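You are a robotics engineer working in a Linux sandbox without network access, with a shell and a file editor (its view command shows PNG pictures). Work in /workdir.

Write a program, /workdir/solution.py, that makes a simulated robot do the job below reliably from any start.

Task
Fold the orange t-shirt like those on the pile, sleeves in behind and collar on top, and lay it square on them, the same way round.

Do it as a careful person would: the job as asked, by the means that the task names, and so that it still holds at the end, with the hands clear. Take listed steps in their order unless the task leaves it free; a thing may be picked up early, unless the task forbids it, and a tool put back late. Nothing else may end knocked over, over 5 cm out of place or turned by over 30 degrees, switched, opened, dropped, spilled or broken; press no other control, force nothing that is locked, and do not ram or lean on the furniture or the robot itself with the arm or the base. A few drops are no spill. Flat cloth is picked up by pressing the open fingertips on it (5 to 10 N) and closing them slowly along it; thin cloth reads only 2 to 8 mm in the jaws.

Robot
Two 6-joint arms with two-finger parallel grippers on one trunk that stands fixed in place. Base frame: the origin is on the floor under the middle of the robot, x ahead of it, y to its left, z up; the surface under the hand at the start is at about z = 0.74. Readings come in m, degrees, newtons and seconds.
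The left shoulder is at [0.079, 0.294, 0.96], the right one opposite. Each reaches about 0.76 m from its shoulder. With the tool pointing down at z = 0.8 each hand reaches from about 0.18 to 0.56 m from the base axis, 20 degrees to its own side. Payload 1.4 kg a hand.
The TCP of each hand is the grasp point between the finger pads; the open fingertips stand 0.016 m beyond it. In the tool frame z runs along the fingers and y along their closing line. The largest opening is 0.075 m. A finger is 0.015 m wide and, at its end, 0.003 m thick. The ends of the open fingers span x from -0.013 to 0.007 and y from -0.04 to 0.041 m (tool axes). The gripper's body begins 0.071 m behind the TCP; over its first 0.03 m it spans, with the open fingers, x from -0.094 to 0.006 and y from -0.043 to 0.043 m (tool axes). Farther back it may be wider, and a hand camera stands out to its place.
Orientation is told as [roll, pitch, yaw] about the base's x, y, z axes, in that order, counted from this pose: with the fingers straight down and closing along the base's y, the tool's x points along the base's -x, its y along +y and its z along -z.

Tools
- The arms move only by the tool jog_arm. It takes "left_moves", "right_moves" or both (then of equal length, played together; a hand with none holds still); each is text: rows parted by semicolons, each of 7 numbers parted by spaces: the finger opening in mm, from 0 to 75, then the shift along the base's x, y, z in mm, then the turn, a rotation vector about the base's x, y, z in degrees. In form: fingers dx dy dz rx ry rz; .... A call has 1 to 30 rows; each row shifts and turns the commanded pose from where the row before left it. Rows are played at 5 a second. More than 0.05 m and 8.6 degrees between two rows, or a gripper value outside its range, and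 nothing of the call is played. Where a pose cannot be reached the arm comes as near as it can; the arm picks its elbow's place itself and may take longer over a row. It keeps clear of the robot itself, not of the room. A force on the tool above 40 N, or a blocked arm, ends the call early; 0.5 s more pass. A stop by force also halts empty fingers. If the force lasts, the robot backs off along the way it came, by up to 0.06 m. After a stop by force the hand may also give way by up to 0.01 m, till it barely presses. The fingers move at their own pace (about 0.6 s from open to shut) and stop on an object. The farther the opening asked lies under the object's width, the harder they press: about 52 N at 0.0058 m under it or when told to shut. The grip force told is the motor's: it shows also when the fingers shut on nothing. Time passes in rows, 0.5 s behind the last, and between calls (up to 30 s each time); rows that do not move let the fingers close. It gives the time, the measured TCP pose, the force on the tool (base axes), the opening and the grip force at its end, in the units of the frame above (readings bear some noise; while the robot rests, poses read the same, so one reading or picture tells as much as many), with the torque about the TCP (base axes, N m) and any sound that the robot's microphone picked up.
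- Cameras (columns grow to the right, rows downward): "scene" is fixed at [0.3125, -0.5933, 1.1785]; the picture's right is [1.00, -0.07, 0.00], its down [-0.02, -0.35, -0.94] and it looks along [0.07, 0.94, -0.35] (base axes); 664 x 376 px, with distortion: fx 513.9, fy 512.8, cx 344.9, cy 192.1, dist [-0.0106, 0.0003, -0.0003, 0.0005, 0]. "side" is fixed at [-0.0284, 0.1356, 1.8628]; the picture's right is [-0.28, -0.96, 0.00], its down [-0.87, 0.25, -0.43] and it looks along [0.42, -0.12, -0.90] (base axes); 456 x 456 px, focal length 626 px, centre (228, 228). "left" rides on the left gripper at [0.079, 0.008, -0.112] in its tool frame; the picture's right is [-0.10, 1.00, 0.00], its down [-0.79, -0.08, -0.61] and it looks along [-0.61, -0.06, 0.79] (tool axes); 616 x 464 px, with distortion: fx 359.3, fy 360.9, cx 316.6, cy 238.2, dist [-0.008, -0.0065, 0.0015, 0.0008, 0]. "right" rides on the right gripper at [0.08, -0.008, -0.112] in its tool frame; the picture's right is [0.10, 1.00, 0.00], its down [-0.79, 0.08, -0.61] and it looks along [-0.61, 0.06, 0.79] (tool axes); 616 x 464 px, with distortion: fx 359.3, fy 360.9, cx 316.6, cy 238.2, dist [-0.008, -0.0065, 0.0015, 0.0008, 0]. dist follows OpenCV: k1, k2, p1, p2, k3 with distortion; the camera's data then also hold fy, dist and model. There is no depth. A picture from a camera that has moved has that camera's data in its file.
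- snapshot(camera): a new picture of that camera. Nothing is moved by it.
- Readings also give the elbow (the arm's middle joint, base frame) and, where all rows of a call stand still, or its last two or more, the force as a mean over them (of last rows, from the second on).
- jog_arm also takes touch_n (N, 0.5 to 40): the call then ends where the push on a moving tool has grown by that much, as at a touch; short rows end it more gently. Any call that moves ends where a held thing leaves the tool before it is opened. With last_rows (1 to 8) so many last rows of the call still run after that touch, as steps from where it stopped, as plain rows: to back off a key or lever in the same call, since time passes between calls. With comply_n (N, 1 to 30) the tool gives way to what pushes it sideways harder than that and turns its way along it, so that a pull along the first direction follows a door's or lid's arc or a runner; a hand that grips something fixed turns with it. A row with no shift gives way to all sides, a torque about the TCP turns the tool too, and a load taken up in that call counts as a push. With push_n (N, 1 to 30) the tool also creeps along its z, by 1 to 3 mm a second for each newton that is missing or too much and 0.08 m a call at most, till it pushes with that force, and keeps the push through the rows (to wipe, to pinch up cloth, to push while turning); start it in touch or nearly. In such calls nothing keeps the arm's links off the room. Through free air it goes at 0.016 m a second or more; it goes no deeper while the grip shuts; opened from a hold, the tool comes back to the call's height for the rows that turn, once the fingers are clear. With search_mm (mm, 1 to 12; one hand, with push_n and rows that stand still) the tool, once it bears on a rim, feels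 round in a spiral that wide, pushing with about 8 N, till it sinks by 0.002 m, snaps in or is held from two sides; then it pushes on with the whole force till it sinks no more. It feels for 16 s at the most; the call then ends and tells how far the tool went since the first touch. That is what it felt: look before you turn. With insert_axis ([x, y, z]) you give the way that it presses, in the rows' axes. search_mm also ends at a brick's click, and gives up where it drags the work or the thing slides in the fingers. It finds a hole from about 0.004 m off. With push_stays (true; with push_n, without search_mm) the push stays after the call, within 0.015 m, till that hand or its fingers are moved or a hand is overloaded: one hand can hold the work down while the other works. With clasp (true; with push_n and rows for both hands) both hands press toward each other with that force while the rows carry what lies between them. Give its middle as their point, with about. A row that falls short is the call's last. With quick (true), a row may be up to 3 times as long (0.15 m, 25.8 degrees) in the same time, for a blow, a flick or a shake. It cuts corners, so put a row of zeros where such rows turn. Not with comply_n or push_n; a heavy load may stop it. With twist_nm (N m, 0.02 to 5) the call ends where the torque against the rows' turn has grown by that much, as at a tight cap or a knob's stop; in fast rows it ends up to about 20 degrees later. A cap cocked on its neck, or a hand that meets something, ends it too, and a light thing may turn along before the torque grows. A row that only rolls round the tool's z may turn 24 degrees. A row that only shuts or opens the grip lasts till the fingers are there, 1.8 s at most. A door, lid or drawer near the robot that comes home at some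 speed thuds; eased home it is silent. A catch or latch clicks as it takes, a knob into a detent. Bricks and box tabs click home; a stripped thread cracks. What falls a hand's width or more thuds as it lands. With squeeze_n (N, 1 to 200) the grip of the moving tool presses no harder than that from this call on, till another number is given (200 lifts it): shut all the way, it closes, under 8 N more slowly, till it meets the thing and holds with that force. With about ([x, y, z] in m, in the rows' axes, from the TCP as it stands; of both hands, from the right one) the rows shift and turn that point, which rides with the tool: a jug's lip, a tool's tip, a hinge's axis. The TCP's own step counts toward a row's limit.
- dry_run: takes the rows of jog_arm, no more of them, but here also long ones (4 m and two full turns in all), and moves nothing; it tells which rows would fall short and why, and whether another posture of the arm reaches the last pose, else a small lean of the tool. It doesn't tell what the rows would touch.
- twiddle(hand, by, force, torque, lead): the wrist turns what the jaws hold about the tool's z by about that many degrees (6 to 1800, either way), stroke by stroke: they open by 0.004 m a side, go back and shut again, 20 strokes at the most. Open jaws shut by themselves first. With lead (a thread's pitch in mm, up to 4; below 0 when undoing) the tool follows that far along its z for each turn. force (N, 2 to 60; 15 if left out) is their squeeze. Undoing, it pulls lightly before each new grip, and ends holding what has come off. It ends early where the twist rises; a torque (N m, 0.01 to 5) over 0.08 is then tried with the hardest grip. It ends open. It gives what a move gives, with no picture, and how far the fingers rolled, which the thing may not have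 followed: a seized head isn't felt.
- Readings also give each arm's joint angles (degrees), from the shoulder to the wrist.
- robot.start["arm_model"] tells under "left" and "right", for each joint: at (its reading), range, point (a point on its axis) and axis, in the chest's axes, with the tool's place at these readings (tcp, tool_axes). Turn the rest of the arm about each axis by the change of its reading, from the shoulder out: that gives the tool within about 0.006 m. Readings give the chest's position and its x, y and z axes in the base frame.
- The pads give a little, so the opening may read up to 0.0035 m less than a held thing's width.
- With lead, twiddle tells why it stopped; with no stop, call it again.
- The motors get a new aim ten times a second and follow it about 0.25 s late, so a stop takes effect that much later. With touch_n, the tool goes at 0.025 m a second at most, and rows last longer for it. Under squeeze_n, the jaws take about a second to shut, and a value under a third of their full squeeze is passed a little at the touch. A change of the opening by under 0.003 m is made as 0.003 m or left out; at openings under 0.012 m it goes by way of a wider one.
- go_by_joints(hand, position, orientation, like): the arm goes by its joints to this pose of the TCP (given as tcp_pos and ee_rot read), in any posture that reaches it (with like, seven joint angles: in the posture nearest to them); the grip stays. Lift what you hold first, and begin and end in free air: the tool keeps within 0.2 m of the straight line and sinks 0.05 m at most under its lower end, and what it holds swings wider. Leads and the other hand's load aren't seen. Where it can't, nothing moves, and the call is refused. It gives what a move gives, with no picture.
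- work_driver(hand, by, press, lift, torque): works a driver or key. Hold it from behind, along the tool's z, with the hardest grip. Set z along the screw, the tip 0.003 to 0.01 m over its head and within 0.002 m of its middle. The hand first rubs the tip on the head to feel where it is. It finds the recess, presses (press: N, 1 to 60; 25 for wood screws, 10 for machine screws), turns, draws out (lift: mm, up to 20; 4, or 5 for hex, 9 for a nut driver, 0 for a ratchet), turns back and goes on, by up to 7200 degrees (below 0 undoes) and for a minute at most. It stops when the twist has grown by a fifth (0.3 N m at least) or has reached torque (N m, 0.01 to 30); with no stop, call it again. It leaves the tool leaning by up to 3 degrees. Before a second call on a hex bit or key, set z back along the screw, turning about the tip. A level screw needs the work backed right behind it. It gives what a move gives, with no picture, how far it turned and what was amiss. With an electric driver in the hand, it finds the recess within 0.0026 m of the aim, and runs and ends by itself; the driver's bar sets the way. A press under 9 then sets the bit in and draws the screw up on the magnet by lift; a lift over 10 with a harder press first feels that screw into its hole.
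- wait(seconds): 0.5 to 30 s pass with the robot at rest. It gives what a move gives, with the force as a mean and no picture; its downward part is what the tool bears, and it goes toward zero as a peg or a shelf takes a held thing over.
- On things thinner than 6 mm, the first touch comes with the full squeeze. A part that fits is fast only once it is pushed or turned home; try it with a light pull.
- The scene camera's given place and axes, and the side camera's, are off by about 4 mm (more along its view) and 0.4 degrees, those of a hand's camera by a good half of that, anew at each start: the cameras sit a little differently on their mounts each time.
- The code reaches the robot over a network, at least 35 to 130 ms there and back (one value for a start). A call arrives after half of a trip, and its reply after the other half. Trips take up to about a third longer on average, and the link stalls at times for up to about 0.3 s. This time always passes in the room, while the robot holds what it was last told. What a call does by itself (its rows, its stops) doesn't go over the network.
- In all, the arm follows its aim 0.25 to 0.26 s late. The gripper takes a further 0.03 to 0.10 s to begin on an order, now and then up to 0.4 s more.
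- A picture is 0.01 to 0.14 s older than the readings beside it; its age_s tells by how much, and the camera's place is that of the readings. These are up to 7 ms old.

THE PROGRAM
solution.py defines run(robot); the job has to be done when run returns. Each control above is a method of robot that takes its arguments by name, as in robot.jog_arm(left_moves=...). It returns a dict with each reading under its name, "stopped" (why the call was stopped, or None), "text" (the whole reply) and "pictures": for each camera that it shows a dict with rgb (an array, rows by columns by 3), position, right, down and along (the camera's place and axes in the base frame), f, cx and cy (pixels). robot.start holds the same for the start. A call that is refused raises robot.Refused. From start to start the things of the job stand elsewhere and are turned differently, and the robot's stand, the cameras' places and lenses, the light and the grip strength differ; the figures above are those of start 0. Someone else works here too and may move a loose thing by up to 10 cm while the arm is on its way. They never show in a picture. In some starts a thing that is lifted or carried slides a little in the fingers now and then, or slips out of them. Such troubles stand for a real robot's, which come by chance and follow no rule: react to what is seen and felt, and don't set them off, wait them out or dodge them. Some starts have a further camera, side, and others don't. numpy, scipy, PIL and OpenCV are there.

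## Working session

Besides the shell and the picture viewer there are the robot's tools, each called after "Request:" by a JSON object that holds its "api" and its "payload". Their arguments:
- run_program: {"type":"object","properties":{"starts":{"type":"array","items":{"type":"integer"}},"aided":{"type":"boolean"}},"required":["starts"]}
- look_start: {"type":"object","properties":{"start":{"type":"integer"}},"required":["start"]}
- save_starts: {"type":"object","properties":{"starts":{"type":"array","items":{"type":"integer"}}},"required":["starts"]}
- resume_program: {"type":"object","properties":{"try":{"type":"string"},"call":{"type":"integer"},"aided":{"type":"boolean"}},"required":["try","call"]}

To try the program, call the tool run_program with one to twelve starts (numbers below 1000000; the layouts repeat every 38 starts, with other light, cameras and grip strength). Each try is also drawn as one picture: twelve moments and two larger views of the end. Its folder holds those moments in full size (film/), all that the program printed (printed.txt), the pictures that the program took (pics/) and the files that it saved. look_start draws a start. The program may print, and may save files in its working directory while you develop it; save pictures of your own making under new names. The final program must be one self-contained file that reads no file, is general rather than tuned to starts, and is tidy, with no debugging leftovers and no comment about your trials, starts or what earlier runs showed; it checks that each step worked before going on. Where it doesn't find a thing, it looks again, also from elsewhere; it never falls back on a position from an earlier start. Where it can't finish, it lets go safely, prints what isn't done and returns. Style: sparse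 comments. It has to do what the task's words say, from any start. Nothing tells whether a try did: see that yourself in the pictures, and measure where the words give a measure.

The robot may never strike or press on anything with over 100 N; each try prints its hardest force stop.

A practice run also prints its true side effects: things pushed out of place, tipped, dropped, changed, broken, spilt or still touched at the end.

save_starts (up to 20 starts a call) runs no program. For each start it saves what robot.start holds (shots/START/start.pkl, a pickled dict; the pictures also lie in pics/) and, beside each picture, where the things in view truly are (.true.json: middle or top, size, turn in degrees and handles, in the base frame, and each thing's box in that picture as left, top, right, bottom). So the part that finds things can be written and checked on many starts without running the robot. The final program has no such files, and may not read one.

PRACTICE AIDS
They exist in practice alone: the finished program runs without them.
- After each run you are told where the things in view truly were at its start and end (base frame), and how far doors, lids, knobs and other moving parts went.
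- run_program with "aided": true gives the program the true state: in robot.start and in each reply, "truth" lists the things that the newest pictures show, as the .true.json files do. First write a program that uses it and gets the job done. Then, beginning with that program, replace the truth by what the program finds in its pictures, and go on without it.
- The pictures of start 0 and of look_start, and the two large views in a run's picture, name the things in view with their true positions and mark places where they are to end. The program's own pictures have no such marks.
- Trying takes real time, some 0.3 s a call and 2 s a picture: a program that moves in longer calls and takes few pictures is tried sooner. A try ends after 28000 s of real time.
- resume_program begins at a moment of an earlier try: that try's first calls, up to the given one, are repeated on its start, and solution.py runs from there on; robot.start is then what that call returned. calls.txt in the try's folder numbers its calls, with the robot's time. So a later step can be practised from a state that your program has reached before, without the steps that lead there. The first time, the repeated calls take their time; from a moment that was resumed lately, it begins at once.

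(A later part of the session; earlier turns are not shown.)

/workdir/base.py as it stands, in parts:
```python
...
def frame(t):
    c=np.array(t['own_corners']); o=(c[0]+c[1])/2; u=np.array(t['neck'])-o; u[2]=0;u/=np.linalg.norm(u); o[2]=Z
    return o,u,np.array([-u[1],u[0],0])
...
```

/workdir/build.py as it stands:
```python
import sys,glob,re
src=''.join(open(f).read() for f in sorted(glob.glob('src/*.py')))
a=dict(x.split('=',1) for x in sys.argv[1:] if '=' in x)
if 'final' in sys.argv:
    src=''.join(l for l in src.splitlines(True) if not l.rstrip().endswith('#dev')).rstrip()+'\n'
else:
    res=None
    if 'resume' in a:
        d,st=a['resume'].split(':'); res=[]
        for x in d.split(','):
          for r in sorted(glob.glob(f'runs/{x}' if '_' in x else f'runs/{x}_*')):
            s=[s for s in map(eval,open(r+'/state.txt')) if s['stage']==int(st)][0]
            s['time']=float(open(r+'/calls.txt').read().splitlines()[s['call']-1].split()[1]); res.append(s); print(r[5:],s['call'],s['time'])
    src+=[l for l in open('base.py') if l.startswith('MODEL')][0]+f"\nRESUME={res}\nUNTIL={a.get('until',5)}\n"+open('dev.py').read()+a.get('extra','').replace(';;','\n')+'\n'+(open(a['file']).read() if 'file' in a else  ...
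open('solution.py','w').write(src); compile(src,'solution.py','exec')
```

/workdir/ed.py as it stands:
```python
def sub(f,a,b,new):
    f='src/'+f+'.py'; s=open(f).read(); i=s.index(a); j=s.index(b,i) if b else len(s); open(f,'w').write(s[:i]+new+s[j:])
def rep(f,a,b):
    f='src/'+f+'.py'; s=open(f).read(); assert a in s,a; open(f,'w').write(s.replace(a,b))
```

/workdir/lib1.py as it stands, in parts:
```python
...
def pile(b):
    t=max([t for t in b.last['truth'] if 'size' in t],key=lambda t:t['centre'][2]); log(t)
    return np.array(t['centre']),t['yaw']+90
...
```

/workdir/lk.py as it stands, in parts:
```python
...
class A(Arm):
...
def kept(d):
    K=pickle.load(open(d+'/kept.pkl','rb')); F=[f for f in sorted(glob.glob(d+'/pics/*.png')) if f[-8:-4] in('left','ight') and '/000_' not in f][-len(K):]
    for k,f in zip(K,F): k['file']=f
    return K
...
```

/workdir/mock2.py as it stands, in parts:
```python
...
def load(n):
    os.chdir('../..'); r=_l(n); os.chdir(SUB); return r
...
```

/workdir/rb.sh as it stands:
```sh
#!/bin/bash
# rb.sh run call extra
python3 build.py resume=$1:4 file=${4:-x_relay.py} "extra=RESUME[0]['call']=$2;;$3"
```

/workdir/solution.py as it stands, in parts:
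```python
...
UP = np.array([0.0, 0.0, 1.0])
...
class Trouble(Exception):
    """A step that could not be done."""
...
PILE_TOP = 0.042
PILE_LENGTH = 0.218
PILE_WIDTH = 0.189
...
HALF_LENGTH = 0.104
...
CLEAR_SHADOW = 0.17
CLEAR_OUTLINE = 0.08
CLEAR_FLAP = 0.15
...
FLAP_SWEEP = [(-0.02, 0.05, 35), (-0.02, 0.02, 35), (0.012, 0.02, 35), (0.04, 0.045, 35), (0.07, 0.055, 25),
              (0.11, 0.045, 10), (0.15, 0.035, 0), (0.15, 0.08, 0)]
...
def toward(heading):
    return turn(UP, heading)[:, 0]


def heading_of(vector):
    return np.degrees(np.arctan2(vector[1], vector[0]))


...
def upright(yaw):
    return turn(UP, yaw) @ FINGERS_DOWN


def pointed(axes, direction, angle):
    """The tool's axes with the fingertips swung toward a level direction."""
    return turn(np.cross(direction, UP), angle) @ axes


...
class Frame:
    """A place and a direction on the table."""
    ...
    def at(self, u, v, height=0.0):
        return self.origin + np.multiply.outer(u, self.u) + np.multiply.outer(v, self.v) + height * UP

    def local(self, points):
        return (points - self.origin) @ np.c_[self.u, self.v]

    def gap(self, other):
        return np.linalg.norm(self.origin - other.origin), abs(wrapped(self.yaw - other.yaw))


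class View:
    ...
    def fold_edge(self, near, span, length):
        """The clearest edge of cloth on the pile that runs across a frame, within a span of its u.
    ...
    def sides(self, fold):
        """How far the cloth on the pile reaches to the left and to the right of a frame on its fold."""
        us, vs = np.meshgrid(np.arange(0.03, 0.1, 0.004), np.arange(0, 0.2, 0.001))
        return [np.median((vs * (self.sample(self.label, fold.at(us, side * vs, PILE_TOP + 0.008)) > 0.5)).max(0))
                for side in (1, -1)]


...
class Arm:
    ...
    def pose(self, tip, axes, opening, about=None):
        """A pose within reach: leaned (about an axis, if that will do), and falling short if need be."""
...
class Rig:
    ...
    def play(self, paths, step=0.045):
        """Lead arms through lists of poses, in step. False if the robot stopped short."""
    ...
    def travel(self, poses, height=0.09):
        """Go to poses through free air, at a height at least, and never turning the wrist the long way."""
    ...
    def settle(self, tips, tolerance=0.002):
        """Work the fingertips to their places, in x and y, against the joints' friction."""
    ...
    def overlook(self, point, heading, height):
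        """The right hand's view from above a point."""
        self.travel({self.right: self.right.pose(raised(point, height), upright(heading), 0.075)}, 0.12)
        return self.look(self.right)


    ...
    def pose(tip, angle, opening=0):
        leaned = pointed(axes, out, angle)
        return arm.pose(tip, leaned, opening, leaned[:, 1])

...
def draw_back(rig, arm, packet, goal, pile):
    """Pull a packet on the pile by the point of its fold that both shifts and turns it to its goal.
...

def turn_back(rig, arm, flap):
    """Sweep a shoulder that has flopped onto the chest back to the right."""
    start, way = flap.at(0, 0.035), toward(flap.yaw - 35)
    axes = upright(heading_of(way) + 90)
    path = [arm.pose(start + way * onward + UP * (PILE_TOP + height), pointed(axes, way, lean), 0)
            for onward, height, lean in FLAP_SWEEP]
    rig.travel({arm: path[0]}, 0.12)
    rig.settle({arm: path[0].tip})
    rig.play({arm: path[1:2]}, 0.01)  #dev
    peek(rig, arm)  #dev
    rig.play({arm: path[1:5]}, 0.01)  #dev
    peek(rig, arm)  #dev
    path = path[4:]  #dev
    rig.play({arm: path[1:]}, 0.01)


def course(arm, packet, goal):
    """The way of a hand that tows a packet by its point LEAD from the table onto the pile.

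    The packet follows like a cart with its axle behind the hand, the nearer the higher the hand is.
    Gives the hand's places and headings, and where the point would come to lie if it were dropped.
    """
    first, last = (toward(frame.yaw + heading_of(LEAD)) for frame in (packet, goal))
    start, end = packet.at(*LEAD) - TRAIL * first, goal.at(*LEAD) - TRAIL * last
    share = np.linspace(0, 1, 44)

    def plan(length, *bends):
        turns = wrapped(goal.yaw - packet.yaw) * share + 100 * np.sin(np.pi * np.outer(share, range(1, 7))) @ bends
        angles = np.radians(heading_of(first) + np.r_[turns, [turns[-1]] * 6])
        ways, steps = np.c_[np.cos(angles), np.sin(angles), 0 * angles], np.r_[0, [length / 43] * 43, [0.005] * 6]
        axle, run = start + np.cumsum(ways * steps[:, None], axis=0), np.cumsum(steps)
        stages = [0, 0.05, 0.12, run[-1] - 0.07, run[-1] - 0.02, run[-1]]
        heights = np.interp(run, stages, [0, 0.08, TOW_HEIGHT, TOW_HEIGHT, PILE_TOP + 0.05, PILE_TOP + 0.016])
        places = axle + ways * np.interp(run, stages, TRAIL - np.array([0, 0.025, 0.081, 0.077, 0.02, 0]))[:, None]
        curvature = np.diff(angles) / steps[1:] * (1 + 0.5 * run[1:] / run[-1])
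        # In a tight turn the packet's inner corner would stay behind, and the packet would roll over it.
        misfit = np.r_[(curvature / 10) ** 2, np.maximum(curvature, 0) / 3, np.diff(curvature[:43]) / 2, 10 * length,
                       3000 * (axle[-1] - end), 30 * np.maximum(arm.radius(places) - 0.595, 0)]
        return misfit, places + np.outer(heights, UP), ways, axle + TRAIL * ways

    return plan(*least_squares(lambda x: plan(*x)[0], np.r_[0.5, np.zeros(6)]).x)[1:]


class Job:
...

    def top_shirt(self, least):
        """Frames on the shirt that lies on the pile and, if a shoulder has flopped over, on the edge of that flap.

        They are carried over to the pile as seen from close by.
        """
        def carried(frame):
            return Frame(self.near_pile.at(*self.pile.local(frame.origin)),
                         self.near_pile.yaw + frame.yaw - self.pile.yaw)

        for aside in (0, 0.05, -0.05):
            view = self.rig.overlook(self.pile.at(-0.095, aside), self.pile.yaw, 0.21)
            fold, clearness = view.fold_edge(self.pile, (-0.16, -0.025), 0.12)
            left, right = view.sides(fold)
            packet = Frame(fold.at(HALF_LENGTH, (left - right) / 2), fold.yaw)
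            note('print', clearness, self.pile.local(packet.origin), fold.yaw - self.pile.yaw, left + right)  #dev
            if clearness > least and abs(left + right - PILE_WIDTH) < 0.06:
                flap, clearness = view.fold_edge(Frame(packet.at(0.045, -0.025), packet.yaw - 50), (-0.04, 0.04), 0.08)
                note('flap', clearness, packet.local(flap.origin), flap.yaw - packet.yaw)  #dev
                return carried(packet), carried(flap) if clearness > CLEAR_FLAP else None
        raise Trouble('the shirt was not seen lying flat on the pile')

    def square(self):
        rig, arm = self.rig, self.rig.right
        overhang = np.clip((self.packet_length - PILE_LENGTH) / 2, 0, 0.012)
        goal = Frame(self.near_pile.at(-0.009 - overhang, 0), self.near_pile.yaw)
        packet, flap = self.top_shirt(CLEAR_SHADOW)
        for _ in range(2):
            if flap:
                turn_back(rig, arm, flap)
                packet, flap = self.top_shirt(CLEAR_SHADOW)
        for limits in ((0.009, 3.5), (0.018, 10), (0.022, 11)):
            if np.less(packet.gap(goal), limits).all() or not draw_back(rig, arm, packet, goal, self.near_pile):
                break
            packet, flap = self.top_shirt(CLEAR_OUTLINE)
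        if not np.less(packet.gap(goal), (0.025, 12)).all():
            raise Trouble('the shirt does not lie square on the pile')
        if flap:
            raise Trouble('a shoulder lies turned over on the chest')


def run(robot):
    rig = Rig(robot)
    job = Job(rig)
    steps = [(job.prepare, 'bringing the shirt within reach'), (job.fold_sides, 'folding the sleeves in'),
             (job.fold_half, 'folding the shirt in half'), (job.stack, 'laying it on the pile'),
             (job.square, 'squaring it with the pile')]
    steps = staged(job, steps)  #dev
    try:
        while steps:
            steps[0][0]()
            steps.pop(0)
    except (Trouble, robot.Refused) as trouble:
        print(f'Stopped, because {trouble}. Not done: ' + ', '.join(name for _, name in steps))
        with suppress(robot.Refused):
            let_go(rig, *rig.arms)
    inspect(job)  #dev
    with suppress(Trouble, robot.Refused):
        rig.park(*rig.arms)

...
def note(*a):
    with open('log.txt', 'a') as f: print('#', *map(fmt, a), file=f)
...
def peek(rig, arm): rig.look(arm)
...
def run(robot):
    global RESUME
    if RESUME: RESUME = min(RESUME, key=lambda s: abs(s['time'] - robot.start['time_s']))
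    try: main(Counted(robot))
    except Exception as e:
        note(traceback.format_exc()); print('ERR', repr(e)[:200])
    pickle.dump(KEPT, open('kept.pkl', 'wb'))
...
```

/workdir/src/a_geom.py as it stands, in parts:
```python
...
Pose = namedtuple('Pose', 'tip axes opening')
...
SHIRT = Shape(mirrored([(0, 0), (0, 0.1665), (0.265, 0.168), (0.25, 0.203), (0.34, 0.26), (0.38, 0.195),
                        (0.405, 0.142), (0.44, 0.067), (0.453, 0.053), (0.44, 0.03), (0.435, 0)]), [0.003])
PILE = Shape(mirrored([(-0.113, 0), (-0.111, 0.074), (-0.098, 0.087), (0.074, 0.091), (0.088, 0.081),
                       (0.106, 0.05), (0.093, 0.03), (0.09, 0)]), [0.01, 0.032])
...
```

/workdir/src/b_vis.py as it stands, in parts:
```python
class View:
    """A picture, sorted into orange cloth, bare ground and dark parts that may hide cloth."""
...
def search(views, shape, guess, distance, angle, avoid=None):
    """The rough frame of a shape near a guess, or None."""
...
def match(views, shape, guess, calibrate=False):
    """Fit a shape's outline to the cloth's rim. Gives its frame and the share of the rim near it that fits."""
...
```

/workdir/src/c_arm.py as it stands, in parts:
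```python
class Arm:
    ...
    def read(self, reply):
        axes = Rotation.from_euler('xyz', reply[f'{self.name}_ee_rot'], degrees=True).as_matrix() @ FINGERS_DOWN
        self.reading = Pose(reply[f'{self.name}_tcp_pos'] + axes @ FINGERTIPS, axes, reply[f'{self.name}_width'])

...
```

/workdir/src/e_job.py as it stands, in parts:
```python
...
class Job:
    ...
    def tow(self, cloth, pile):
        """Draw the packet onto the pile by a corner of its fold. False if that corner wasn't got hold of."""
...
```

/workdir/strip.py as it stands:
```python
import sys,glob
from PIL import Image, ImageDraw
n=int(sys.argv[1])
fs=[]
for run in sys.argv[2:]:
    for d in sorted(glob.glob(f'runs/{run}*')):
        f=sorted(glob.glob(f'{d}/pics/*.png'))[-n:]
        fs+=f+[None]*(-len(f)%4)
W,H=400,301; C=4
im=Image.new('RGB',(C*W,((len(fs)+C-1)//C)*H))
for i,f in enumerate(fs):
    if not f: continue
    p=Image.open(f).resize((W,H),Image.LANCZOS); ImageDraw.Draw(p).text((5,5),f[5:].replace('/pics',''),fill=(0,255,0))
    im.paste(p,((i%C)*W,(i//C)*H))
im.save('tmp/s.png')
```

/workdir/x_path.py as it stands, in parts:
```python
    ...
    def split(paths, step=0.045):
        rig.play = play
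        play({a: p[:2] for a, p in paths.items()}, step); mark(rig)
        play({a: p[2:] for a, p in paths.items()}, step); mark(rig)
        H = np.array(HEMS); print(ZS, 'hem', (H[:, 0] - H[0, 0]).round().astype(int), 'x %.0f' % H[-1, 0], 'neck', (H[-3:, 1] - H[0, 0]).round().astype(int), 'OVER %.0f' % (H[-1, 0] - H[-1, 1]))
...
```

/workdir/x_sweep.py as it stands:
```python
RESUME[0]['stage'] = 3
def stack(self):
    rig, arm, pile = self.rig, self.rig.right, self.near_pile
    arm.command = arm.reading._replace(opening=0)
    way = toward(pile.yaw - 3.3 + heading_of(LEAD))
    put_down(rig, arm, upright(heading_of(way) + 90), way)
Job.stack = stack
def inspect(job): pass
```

View /workdir/tmp/s.png

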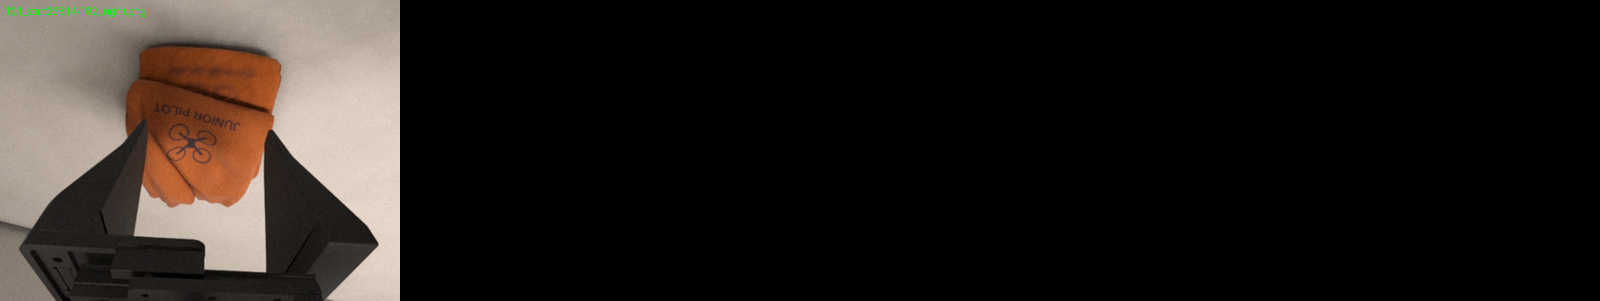

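```bash
cd /workdir; grep -n "def course\|def turn_back" src/*.py; grep -n "FLAP" src/*.py; python3 - <<'E'
from ed import *
rep('e_job','''def course(arm, packet, goal):''','''def turn_back(rig, arm, flap):
    """Sweep a shoulder that has flopped onto the chest back to the right."""
    start, way = flap.at(0, 0.035), toward(flap.yaw - 35)
    axes = upright(heading_of(way) + 90)
    path = [arm.pose(start + way * onward + UP * (PILE_TOP + height), pointed(axes, way, lean), 0)
            for onward, height, lean in FLAP_SWEEP]
    rig.travel({arm: path[0]}, 0.12)
    rig.settle({arm: path[0].tip})
    rig.play({arm: path[1:2]}, 0.01)  #dev
    peek(rig, arm)  #dev
    rig.play({arm: path[1:5]}, 0.01)  #dev
    peek(rig, arm)  #dev
    path = path[4:]  #dev
    rig.play({arm: path[1:]}, 0.01)


def course(arm, packet, goal):''')
sub('e_job','    def top_shirt(self, least):','def run(robot):','''    def top_shirt(self, least):
        """Frames on the shirt that lies on the pile and, if a shoulder has flopped over, on the edge of that flap.

        They are carried over to the pile as seen from close by.
        """
        def carried(frame):
            return Frame(self.near_pile.at(*self.pile.local(frame.origin)),
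                         self.near_pile.yaw + frame.yaw - self.pile.yaw)

        for aside in (0, 0.05, -0.05):
            view = self.rig.overlook(self.pile.at(-0.095, aside), self.pile.yaw, 0.21)
            fold, clearness = view.fold_edge(self.pile, (-0.16, -0.025), 0.12)
            left, right = view.sides(fold)
            packet = Frame(fold.at(HALF_LENGTH, (left - right) / 2), fold.yaw)
            note('print', clearness, self.pile.local(packet.origin), fold.yaw - self.pile.yaw, left + right)  #dev
            if clearness > least and abs(left + right - PILE_WIDTH) < 0.06:
                flap, clearness = view.fold_edge(Frame(packet.at(0.045, -0.025), packet.yaw - 50), (-0.04, 0.04), 0.08)
                note('flap', clearness, packet.local(flap.origin), flap.yaw - packet.yaw)  #dev
                return carried(packet), carried(flap) if clearness > CLEAR_FLAP else None
        raise Trouble('the shirt was not seen lying flat on the pile')

    def square(self):
        rig, arm = self.rig, self.rig.right
        overhang = np.clip((self.packet_length - PILE_LENGTH) / 2, 0, 0.012)
        goal = Frame(self.near_pile.at(-0.009 - overhang, 0), self.near_pile.yaw)
        packet, flap = self.top_shirt(CLEAR_SHADOW)
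        for _ in range(2):
            if flap:
                turn_back(rig, arm, flap)
                packet, flap = self.top_shirt(CLEAR_SHADOW)
        for limits in ((0.009, 3.5), (0.018, 10), (0.022, 11)):
            if np.less(packet.gap(goal), limits).all() or not draw_back(rig, arm, packet, goal, self.near_pile):
                break
            packet, flap = self.top_shirt(CLEAR_OUTLINE)
        if not np.less(packet.gap(goal), (0.025, 12)).all():
            raise Trouble('the shirt does not lie square on the pile')
        if flap:
            raise Trouble('a shoulder lies turned over on the chest')


''')
E
./rb.sh 092_start22814 155 "" x_sweep.py && grep -c "turn_back" solution.py
```

```text
src/e_job.py:1:def course(arm, packet, goal):
src/a_geom.py:51:CLEAR_FLAP = 0.15
src/a_geom.py:75:FLAP_SWEEP = [(-0.02, 0.05, 35), (-0.02, 0.02, 35), (0.012, 0.02, 35), (0.04, 0.045, 35), (0.07, 0.055, 25),
092_start22814 157 240.1
2
```

Request:
{"api": "resume_program", "payload": {"try": "092_start22814", "call": 155, "aided": true}}

```text
start 22814: the program ran to its end; ended at 302 s after 40 calls; force stops 0; side effects: none; picture: runs/102_start22814/film.png
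truly, at the start (base frame, m): orange t-shirt middle [0.456, -0.115, 0.742], its own corners (two of the hem, then the upper outer ends) [[0.226, -0.283, 0.742], [0.223, 0.05, 0.742], [0.569, 0.138, 0.743], [0.573, -0.366, 0.743]], the middle of its top edge [0.659, -0.114, 0.742], 100% lying open; folded orange t-shirt middle [0.435, -0.554, 0.771], turned -66.0 degrees; folded orange t-shirt middle [0.442, -0.547, 0.75], turned -69.0 degrees
truly, at the end (base frame, m): orange t-shirt middle [0.43, -0.56, 0.793], its own corners (two of the hem, then the upper outer ends) [[0.514, -0.503, 0.79], [0.526, -0.539, 0.79], [0.433, -0.503, 0.79], [0.468, -0.579, 0.795]], the middle of its top edge [0.532, -0.538, 0.793], 27% lying open; folded orange t-shirt middle [0.438, -0.554, 0.771], turned -67.0 degrees; folded orange t-shirt middle [0.445, -0.547, 0.75], turned -69.0 degrees
```

```bash
cd /workdir; cat runs/102*/printed.txt; cut -c1-150 runs/102*/log.txt | grep -v "pinch\|STAGE" | head -40; python3 strip.py 12 102
```

```text
156 240.1 put_down stack r [0.399 -0.677 0.897] err [  0  -8 -15] [ -6 -14 -24] F [ 1 -1 -1] w 0.0256
157 242.7 travel overlook r [0.348 -0.591 0.950] err [ -2 -10 -16] [ 0  0 22] F [ 4 -4  0] w 0.075
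# print 0.377 [0.035 -0.019] -13.500 0.197
# flap 0.319 [0.031 -0.011] -46.000
159 245.1 travel turn_back r [0.521 -0.516 0.832] err [-5 -3  0] [-34   0  20] F [-1  0  1] w 0.0
160 245.9 settle turn_back r [0.525 -0.513 0.832] err [-6 -7 -4] [-35  -1  19] F [-8  0  0] w 0.0
161 246.7 settle turn_back r [0.526 -0.510 0.832] err [-6 -9 -3] [-35  -1  19] F [-8  1  1] w 0.0
162 247.4 settle turn_back r [0.526 -0.509 0.832] err [-5 -8 -3] [-36  -1  19] F [-8  1  0] w 0.0
163 248.8 turn_back square r [0.521 -0.516 0.802] err [ 1 -4  3] [-36  -2  18] F [0 1 2] w 0.0
165 252.1 turn_back square r [0.551 -0.601 0.837] err [-1 -9  4] [-32  -4  18] F [-9  4  0] w 0.0
167 255.8 turn_back square r [0.578 -0.677 0.862] err [ -7  -3 -35] [-31 -19  23] F [ 3 -2 -2] w 0.0
168 258.0 travel overlook r [0.348 -0.591 0.950] err [  2 -11 -16] [-1  0 23] F [ 5 -4  1] w 0.075
# print 0.376 [0.034 -0.021] -13.500 0.202
# flap 0.225 [0.050 -0.038] -69.000
170 260.8 travel turn_back r [0.561 -0.551 0.832] err [-9 -3 -6] [-40 -12  -3] F [-7  2 -1] w 0.0
171 261.6 settle turn_back r [0.570 -0.548 0.832] err [ -1 -11   1] [-41 -15  -3] F [-10   0   0] w 0.0
172 262.4 settle turn_back r [0.564 -0.542 0.832] err [ -7  -8 -17] [-40 -12  -4] F [ 5 -2  1] w 0.0
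173 263.2 settle turn_back r [0.567 -0.543 0.832] err [-10  -7 -17] [-40 -12  -4] F [-3  1 -1] w 0.0
174 264.1 settle turn_back r [0.569 -0.544 0.832] err [ -5  -8 -10] [-40 -13  -4] F [-9  1 -1] w 0.0
175 265.4 turn_back square r [0.561 -0.551 0.802] err [ 2 -4  7] [-40 -13  -4] F [1 0 2] w 0.0
177 268.7 turn_back square r [0.556 -0.641 0.837] err [-14  -2 -30] [-37 -15  -4] F [ 3  0 -2] w 0.0
179 272.4 turn_back square r [0.551 -0.721 0.862] err [ -7  -4 -26] [-28 -31   3] F [ 8 -6  0] w 0.0
180 275.0 travel overlook r [0.348 -0.591 0.950] err [  2  -7 -17] [ 0  0 22] F [ 6 -5  1] w 0.0746
# print 0.346 [0.034 -0.025] -16.000 0.205
# flap 0.026 [0.042 -0.022] -42.000
# pull [-0.049 0.012] 9.600 0.044 [-0.053 0.046]
190 292.5 draw_back square r [0.331 -0.554 0.798] err [ 7 -6 -9] [ 21   2 -73] F [ 4 -2  1] w 0.0036
191 293.3 settle draw_back r [0.324 -0.548 0.798] err [ 6 -8 -8] [ 21   2 -74] F [ 4 -4  0] w 0.0036
192 295.9 put_down draw_back r [0.297 -0.561 0.888] err [ -2 -10 -21] [  0  -1 -72] F [ 0  0 -1] w 0.0262
193 299.5 travel overlook r [0.348 -0.591 0.950] err [ -8  -5 -11] [ 0  0 22] F [-3  4 -2] w 0.075
# print 0.166 [-0.009 -0.001] 2.500 0.191
# flap 0.044 [0.018 -0.010] -29.500
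195 301.9 travel park r [0.320 -0.360 0.930] err [ -6  -5 -11] [ 0  0 30] F [ 4 -1  0] w 0.0
195 301.9 travel park l [0.320 0.360 0.930] err [-1 -1 -1] [  3  -1 -29] F [ 2  0 -1] w 0.0
```

View /workdir/tmp/s.png

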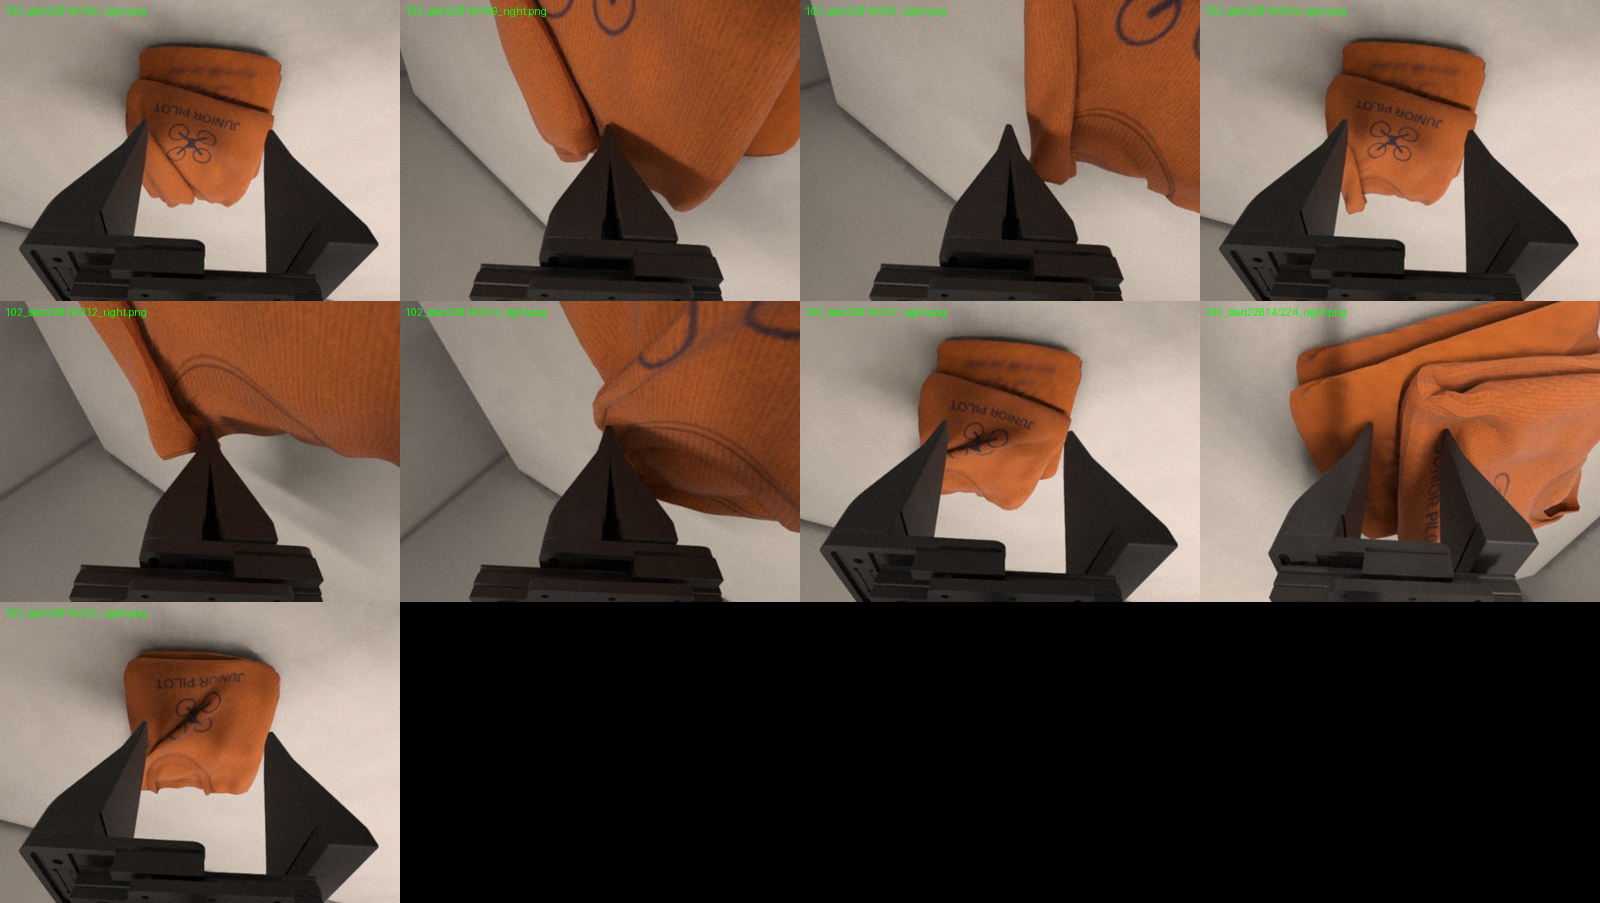

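```bash
cd /workdir && python3 - <<'E'
from ed import *
sub('a_geom','FLAP_SWEEP = ','\n\n\n','''FLAP_SWEEP = [(-0.02, 0.055, 35), (-0.02, 0.024, 35), (0.012, 0.024, 35), (0.04, 0.038, 35), (0.08, 0.042, 30),
              (0.13, 0.04, 20), (0.13, 0.09, 20)]''')
rep('e_job','''    rig.settle({arm: path[0].tip})
    rig.play({arm: path[1:2]}, 0.01)  #dev
    peek(rig, arm)  #dev
    rig.play({arm: path[1:5]}, 0.01)  #dev
    peek(rig, arm)  #dev
    path = path[4:]  #dev
''','''    for p in path[1:-1]:  #dev
        rig.play({arm: [p]}, 0.01)  #dev
        peek(rig, arm)  #dev
    path = path[-2:]  #dev
''')
rep('e_job','''        for _ in range(2):
            if flap:
                turn_back(rig, arm, flap)
                packet, flap = self.top_shirt(CLEAR_SHADOW)
''','')
rep('e_job','''        if not np.less(packet.gap(goal), (0.025, 12)).all():''','''        for _ in range(2):
            if flap:
                turn_back(rig, arm, flap)
                packet, flap = self.top_shirt(CLEAR_OUTLINE)
        if not np.less(packet.gap(goal), (0.025, 12)).all():''')
E
./rb.sh 092_start22814 155 "" x_sweep.py
```

```text
092_start22814 157 240.1
```

Request:
{"api": "resume_program", "payload": {"try": "092_start22814", "call": 155, "aided": true}}

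```text
start 22814: the program ran to its end; ended at 289 s after 31 calls; force stops 0; side effects: none; picture: runs/103_start22814/film.png
truly, at the start (base frame, m): orange t-shirt middle [0.456, -0.115, 0.742], its own corners (two of the hem, then the upper outer ends) [[0.226, -0.283, 0.742], [0.223, 0.05, 0.742], [0.569, 0.138, 0.743], [0.573, -0.366, 0.743]], the middle of its top edge [0.659, -0.114, 0.742], 100% lying open; folded orange t-shirt middle [0.435, -0.554, 0.771], turned -66.0 degrees; folded orange t-shirt middle [0.442, -0.547, 0.75], turned -69.0 degrees
truly, at the end (base frame, m): orange t-shirt middle [0.432, -0.562, 0.794], its own corners (two of the hem, then the upper outer ends) [[0.519, -0.51, 0.791], [0.531, -0.543, 0.79], [0.435, -0.507, 0.791], [0.47, -0.584, 0.795]], the middle of its top edge [0.528, -0.523, 0.789], 27% lying open; folded orange t-shirt middle [0.437, -0.554, 0.771], turned -66.0 degrees; folded orange t-shirt middle [0.444, -0.547, 0.75], turned -69.0 degrees
```

```bash
cd /workdir; cat runs/103*/printed.txt; cut -c1-150 runs/103*/log.txt | grep -v "pinch\|STAGE" | head -40; python3 strip.py 16 103
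```

```text
156 240.1 put_down stack r [0.399 -0.677 0.897] err [  0  -8 -15] [ -6 -14 -24] F [ 1 -1 -1] w 0.0256
157 242.7 travel overlook r [0.348 -0.591 0.950] err [ -2 -11 -16] [ 0  0 22] F [ 5 -4  1] w 0.075
# print 0.378 [0.036 -0.019] -13.500 0.198
# flap 0.319 [0.031 -0.011] -46.000
# pull [-0.048 0.008] 8.100 0.034 [-0.058 0.038]
167 260.8 draw_back square r [0.337 -0.566 0.798] err [10 -6 -8] [ 22   2 -72] F [ 5 -4  0] w 0.0044
168 261.5 settle draw_back r [0.327 -0.560 0.798] err [ 8 -7 -7] [ 22   2 -72] F [ 4 -4  1] w 0.0044
169 268.7 put_down draw_back r [0.300 -0.572 0.888] err [ -2 -10 -22] [  0   0 -71] F [ 1  0 -1] w 0.0264
170 272.1 travel overlook r [0.348 -0.591 0.950] err [-7 -6 -7] [-1  0 22] F [-5  5 -4] w 0.075
# print 0.129 [-0.015 -0.009] -2.500 0.188
# flap 0.289 [0.031 -0.010] -46.500
172 274.5 travel turn_back r [0.461 -0.519 0.837] err [-5 -4 -1] [-34   0  30] F [1 0 2] w 0.0
173 275.9 turn_back square r [0.461 -0.519 0.806] err [-2 -7  2] [-36   0  30] F [1 0 3] w 0.0
175 277.4 turn_back square r [0.477 -0.547 0.806] err [-6 -4 -2] [-37  -1  28] F [-5  2  1] w 0.0
177 278.9 turn_back square r [0.491 -0.571 0.820] err [-4 -5  0] [-37  -1  28] F [-5  2  1] w 0.0
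179 280.5 turn_back square r [0.511 -0.606 0.824] err [-2 -6  1] [-33  -1  28] F [-7  3  0] w 0.0
181 282.4 turn_back square r [0.536 -0.649 0.822] err [-2 -8  4] [-28  -3  28] F [-8  5  1] w 0.0
183 284.4 turn_back square r [0.536 -0.649 0.872] err [ -5  -5 -24] [-28  -3  29] F [ 5 -3 -2] w 0.0
184 286.6 travel overlook r [0.348 -0.591 0.950] err [ -2 -10 -15] [-2  1 23] F [ 6 -4  2] w 0.075
# print 0.126 [-0.016 -0.010] -3.000 0.189
# flap 0.118 [0.051 -0.043] -72.000
186 288.9 travel park r [0.320 -0.360 0.930] err [ -7  -7 -10] [ 0  1 30] F [ 4 -1  2] w 0.0
186 288.9 travel park l [0.320 0.360 0.930] err [-2 -1 -1] [  3   0 -29] F [2 0 1] w 0.0
```

View /workdir/tmp/s.png

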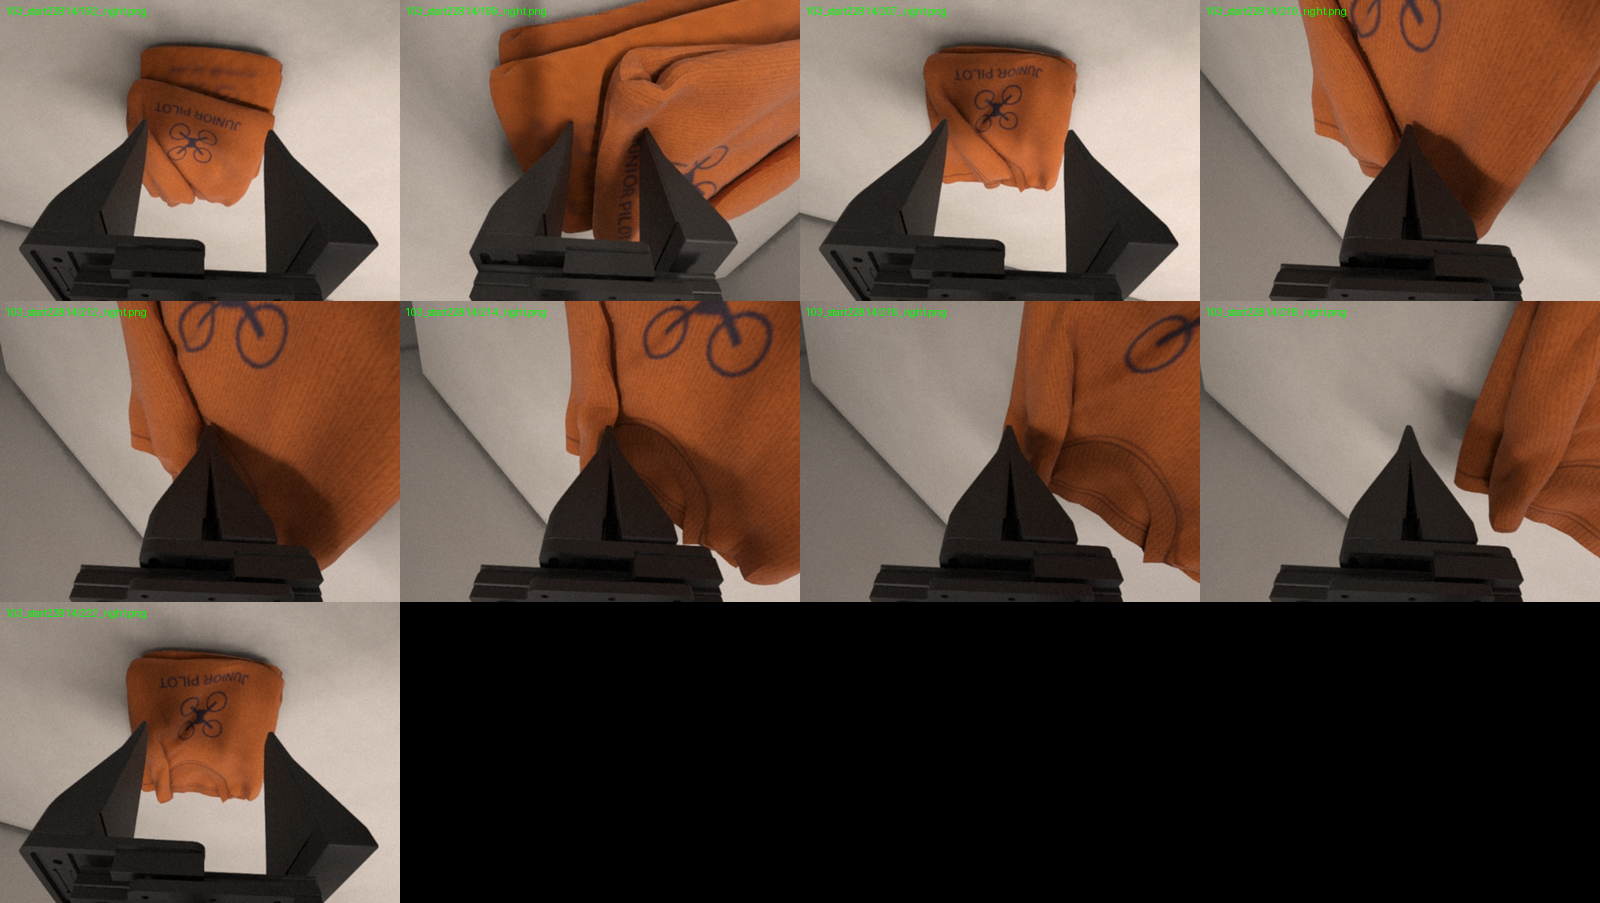

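```bash
cd /workdir && python3 - <<'E'
from ed import *
sub('a_geom','FLAP_SWEEP = ','\n\n\n','''FLAP_SWEEP = [(-0.02, 0.055, 35), (-0.02, 0.024, 35), (0.012, 0.024, 35), (0.04, 0.028, 35), (0.08, 0.028, 30),
              (0.13, 0.024, 20), (0.13, 0.09, 20)]''')
E
./rb.sh 092_start22814 155 "" x_sweep.py
```

```text
092_start22814 157 240.1
```

Request:
{"api": "resume_program", "payload": {"try": "092_start22814", "call": 155, "aided": true}}

```text
start 22814: the program ran to its end; ended at 284 s after 31 calls; force stops 0; side effects: none; picture: runs/104_start22814/film.png
truly, at the start (base frame, m): orange t-shirt middle [0.456, -0.115, 0.742], its own corners (two of the hem, then the upper outer ends) [[0.226, -0.283, 0.742], [0.223, 0.05, 0.742], [0.569, 0.138, 0.743], [0.573, -0.366, 0.743]], the middle of its top edge [0.659, -0.114, 0.742], 100% lying open; folded orange t-shirt middle [0.435, -0.554, 0.771], turned -66.0 degrees; folded orange t-shirt middle [0.442, -0.547, 0.75], turned -69.0 degrees
truly, at the end (base frame, m): orange t-shirt middle [0.435, -0.562, 0.793], its own corners (two of the hem, then the upper outer ends) [[0.522, -0.509, 0.791], [0.534, -0.543, 0.79], [0.437, -0.507, 0.791], [0.472, -0.583, 0.796]], the middle of its top edge [0.53, -0.523, 0.789], 28% lying open; folded orange t-shirt middle [0.437, -0.554, 0.771], turned -66.0 degrees; folded orange t-shirt middle [0.444, -0.547, 0.75], turned -69.0 degrees
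```

```bash
cd /workdir; cat runs/104*/printed.txt; cut -c1-150 runs/104*/log.txt | grep -v "pinch\|STAGE" | tail -n +9 | head -40; python3 strip.py 8 104
```

```text
170 267.4 travel overlook r [0.348 -0.591 0.950] err [-7 -5 -8] [-1  0 22] F [-5  4 -3] w 0.075
# print 0.152 [-0.009 -0.006] 3.500 0.190
# flap 0.297 [0.033 -0.009] -52.000
172 269.7 travel turn_back r [0.466 -0.509 0.837] err [-6 -3 -1] [-34   0  30] F [ 1 -1  1] w 0.0
173 271.1 turn_back square r [0.466 -0.509 0.806] err [-1 -6  1] [-36  -1  30] F [0 0 1] w 0.0
175 272.6 turn_back square r [0.483 -0.536 0.806] err [-6 -3 -3] [-36  -1  29] F [-5  3  1] w 0.0
177 273.9 turn_back square r [0.497 -0.560 0.810] err [-5 -5 -1] [-37  -1  29] F [-5  3  1] w 0.0
179 275.5 turn_back square r [0.517 -0.595 0.810] err [-2 -7  2] [-33  -1  29] F [-6  3  1] w 0.0
181 277.4 turn_back square r [0.543 -0.638 0.806] err [ 1 -8  3] [-27  -2  29] F [-7  4 -1] w 0.0
183 279.4 turn_back square r [0.543 -0.638 0.872] err [ -1  -6 -24] [-28  -3  30] F [ 8 -4  0] w 0.0
184 281.6 travel overlook r [0.348 -0.591 0.950] err [ -2 -11 -15] [-1  1 22] F [ 5 -5  0] w 0.075
# print 0.209 [-0.007 -0.007] 3.000 0.192
# flap 0.042 [0.020 -0.005] -38.000
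186 284.0 travel park r [0.320 -0.360 0.930] err [ -6  -7 -10] [ 0  1 30] F [4 0 0] w 0.0
186 284.0 travel park l [0.320 0.360 0.930] err [-2 -1 -1] [  3   0 -29] F [ 4 -1  0] w 0.0
```

View /workdir/tmp/s.png

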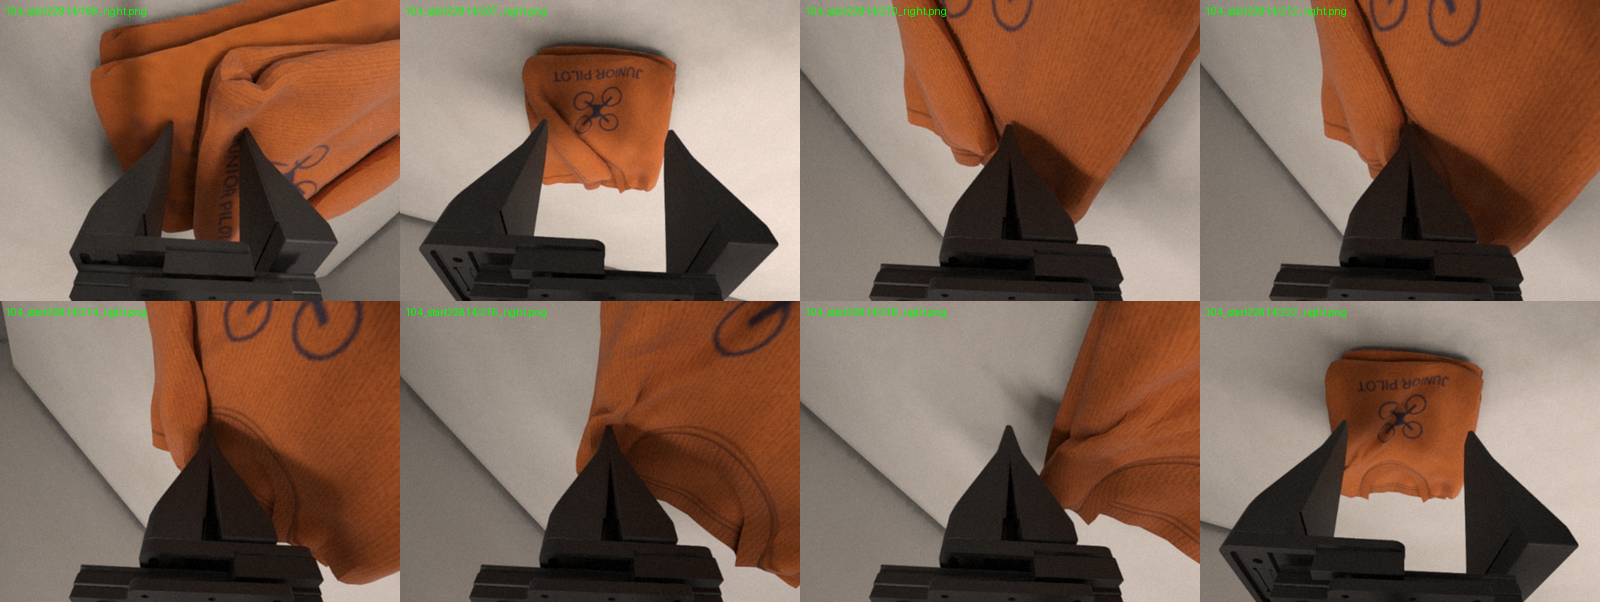

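```bash
cd /workdir && grep -h "^# packet" runs/0{80,82,92,96}*/log.txt | awk '{printf "%s/%s ", $6,$7}'; echo; for d in runs/096_start26624 runs/096_start26637; do grep "^# packet\|^# print\|^# END" $d/log.txt | cut -c1-420; done; cat > st.py <<'E'
from lk import *
d='runs/097_start28508'
def J(f): return json.load(open(f[:-4]+'.json'))
K=kept('runs/096_start22808'); mount={}
for k in K[:2]:
    j=J(k['file']); C=np.array([j['right'],j['down'],j['along']]).T
    mount[k['name']]=(k['axes'].T@C, k['axes'].T@(np.array(j['position'])-k['rtip']))
arms={n:A(dict(name=n,skew=np.zeros(3),tip=np.zeros(3),axes=np.eye(3))) for n in mount}
def V(f):
    n=f.split('_')[-1][:-4]; j=J(f); j['rgb']=cv2.imread(f)[...,::-1].copy(); C=np.array([j['right'],j['down'],j['along']]).T
    ax=C@mount[n][0].T; arms[n].reading=Pose(np.array(j['position'])-ax@mount[n][1],ax,0); return View(j,arms[n])
F=[f for f in sorted(glob.glob(d+'/pics/*.png')) if f[-8:-4] in('left','ight') and '/000_' not in f]
print([f[-13:] for f in F[:12]])
for a,b in list(zip(F,F[1:]))[:9]:
    if a.endswith('right.png') and b.endswith('left.png') and J(b)['position'][2]>1.0:
        vs=[V(a),V(b)]; r=search(vs,SHIRT,Frame(np.array([.27,0,0]),0),0.3,45); print(a,match(vs,SHIRT,r,True)[1],[x.skew for x in arms.values()])
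v=V(d+'/pics/150_right.png'); p=match([v],PILE,Frame(np.array([.48,-.455,0]),-28))[0]; n=match([V(d+'/pics/152_right.png')],PILE,p)[0]
Fr=lambda f:['F',f.origin.round(4).tolist(),float(f.yaw)]
open(d+'/state.txt','w').write(str(dict(stage=4,call=150,job=dict(pile=Fr(p),near_pile=Fr(n),packet_length=0.215,packet_width=0.186),skew=[arms[n].skew.round(2).tolist() for n in('right','left')]))+'\n')
print(open(d+'/state.txt').read())
E
python3 st.py
```

```text
0.222/0.185 0.231/0.185 0.214/0.196 0.219/0.190 0.211/0.192 0.233/0.192 0.208/0.196 0.210/0.181 0.210/0.194 0.216/0.186 0.219/0.188 0.215/0.185 0.213/0.179 0.210/0.188 0.218/0.198 0.209/0.190 0.212/0.179 0.218/0.183 0.219/0.179 0.219/0.183 0.213/0.193 0.218/0.186 0.212/0.195 0.214/0.191 0.221/0.183 0.220/0.190 0.212/0.184 0.215/0.183 0.211/0.197 0.209/0.185 0.213/0.182 0.205/0.179 0.210/0.183 0.208/0.186 0.222/0.179 0.213/0.194 0.210/0.186 0.202/0.187 0.209/0.182 0.216/0.198 0.218/0.189 0.219/0.186 0.206/0.187 0.186/0.183 0.222/0.180 0.216/0.189 0.230/0.204 0.187/0.188 
# packet <0.376 -0.071 107.6> 0.186 0.183 err [-6.   3.4 23.2]
# print 0.327 [0.018 0.017] 0.500 0.194
# print 0.131 [-0.014 0.004] -1.000 0.187
# END {'name': 'orange t-shirt', 'centre': [0.441, -0.485, 0.794], 'corners': [[0.321, -0.532, 0.792], [0.528, -0.602, 0.802], [0.572, -0.438, 0.803], [0.373, -0.372, 0.802]], 'top_z': 0.816, 'own_corners': [[0.523, -0.496, 0.79], [0.508, -0.532, 0.79], [0.473, -0.46, 0.79], [0.443, -0.517, 0.795]], 'lies_open': 0.28, 'neck': [0.555, -0.528, 0.783]} {'name': 'folded orange t-shirt', 'centre': [0.449, -0.489, 0.771], 
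# packet <0.422 -0.003 85.6> 0.187 0.188 err [-13.3  -3.   43.6]
# print 0.345 [0.021 -0.002] -3.000 0.191
# print 0.128 [-0.013 -0.004] -1.500 0.188
# END {'name': 'orange t-shirt', 'centre': [0.451, -0.301, 0.793], 'corners': [[0.341, -0.37, 0.795], [0.556, -0.402, 0.79], [0.572, -0.227, 0.804], [0.36, -0.201, 0.793]], 'top_z': 0.815, 'own_corners': [[0.527, -0.295, 0.79], [0.522, -0.332, 0.79], [0.481, -0.262, 0.79], [0.472, -0.334, 0.796]], 'lies_open': 0.29, 'neck': [0.573, -0.314, 0.775]} {'name': 'folded orange t-shirt', 'centre': [0.456, -0.299, 0.771], 's
['002_right.png', '/003_left.png', '007_right.png', '010_right.png', '012_right.png', '/013_left.png', '026_right.png', '/027_left.png', '031_right.png', '044_right.png', '/045_left.png', '049_right.png']
runs/097_start28508/pics/002_right.png 0.9838274932614556 [array([-0.16866066,  0.06917174, -2.87977336]), array([ 1.8811451 ,  0.41459568, -0.68009237])]
runs/097_start28508/pics/026_right.png 0.9538834951456311 [array([-0.02579739, -0.43274184, -3.57493659]), array([2.09301062, 2.09627026, 0.36981929])]
{'stage': 4, 'call': 150, 'job': {'pile': ['F', [0.485, -0.4589, 0.74], -28.56183641694974], 'near_pile': ['F', [0.4873, -0.4614, 0.74], -27.943965476348406], 'packet_length': 0.215, 'packet_width': 0.186}, 'skew': [[-0.03, -0.43, -3.57], [2.09, 2.1, 0.37]]}
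```

```bash
cd /workdir && python3 - <<'E'
from ed import *
rep('e_job','''    for p in path[1:-1]:  #dev
        rig.play({arm: [p]}, 0.01)  #dev
        peek(rig, arm)  #dev
    path = path[-2:]  #dev
''','')
rep('e_job','''        overhang = np.clip((self.packet_length - PILE_LENGTH) / 2, 0, 0.012)
''','''        # A long packet has to overhang at both ends. So does a very short one, whose collar unrolls in the tow.
        overhang = np.interp(self.packet_length - PILE_LENGTH, [-0.028, -0.018, 0, 0.024], [0.01, 0, 0, 0.012])
''')
rep('e_job','''            raise Trouble('a shoulder lies turned over on the chest')
''','''            raise Trouble('a shoulder lies turned over on the chest')
        if max(self.packet_length - PILE_LENGTH, abs(self.packet_width - PILE_WIDTH)) > 0.025:
            raise Trouble('the folded shirt is not the size of those on the pile')
''')
E
cat > x_sw2.py <<'E'
_ts = Job.top_shirt
def top_shirt(self, least): return _ts(self, CLEAR_OUTLINE)
Job.top_shirt = top_shirt
_db = draw_back
def draw_back(*a): return False
E
python3 build.py resume=097_start28508:4 file=x_sw2.py
```

```text
097_start28508 150 263.1
```

Request:
{"api": "resume_program", "payload": {"try": "097_start28508", "call": 150, "aided": true}}

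```text
start 28508: the program ran to its end; ended at 292 s after 13 calls; force stops 0; side effects: none; picture: runs/105_start28508/film.png
truly, at the start (base frame, m): orange t-shirt middle [0.487, 0.027, 0.742], its own corners (two of the hem, then the upper outer ends) [[0.33, -0.211, 0.742], [0.211, 0.1, 0.742], [0.503, 0.303, 0.743], [0.684, -0.168, 0.743]], the middle of its top edge [0.676, 0.1, 0.742], 100% lying open; folded orange t-shirt middle [0.48, -0.455, 0.771], turned -118.0 degrees; folded orange t-shirt middle [0.489, -0.451, 0.75], turned -121.0 degrees
truly, at the end (base frame, m): orange t-shirt middle [0.474, -0.454, 0.794], its own corners (two of the hem, then the upper outer ends) [[0.561, -0.485, 0.791], [0.539, -0.514, 0.79], [0.513, -0.44, 0.79], [0.479, -0.491, 0.796]], the middle of its top edge [0.573, -0.501, 0.787], 27% lying open; folded orange t-shirt middle [0.481, -0.456, 0.771], turned -118.0 degrees; folded orange t-shirt middle [0.489, -0.452, 0.75], turned -121.0 degrees
```

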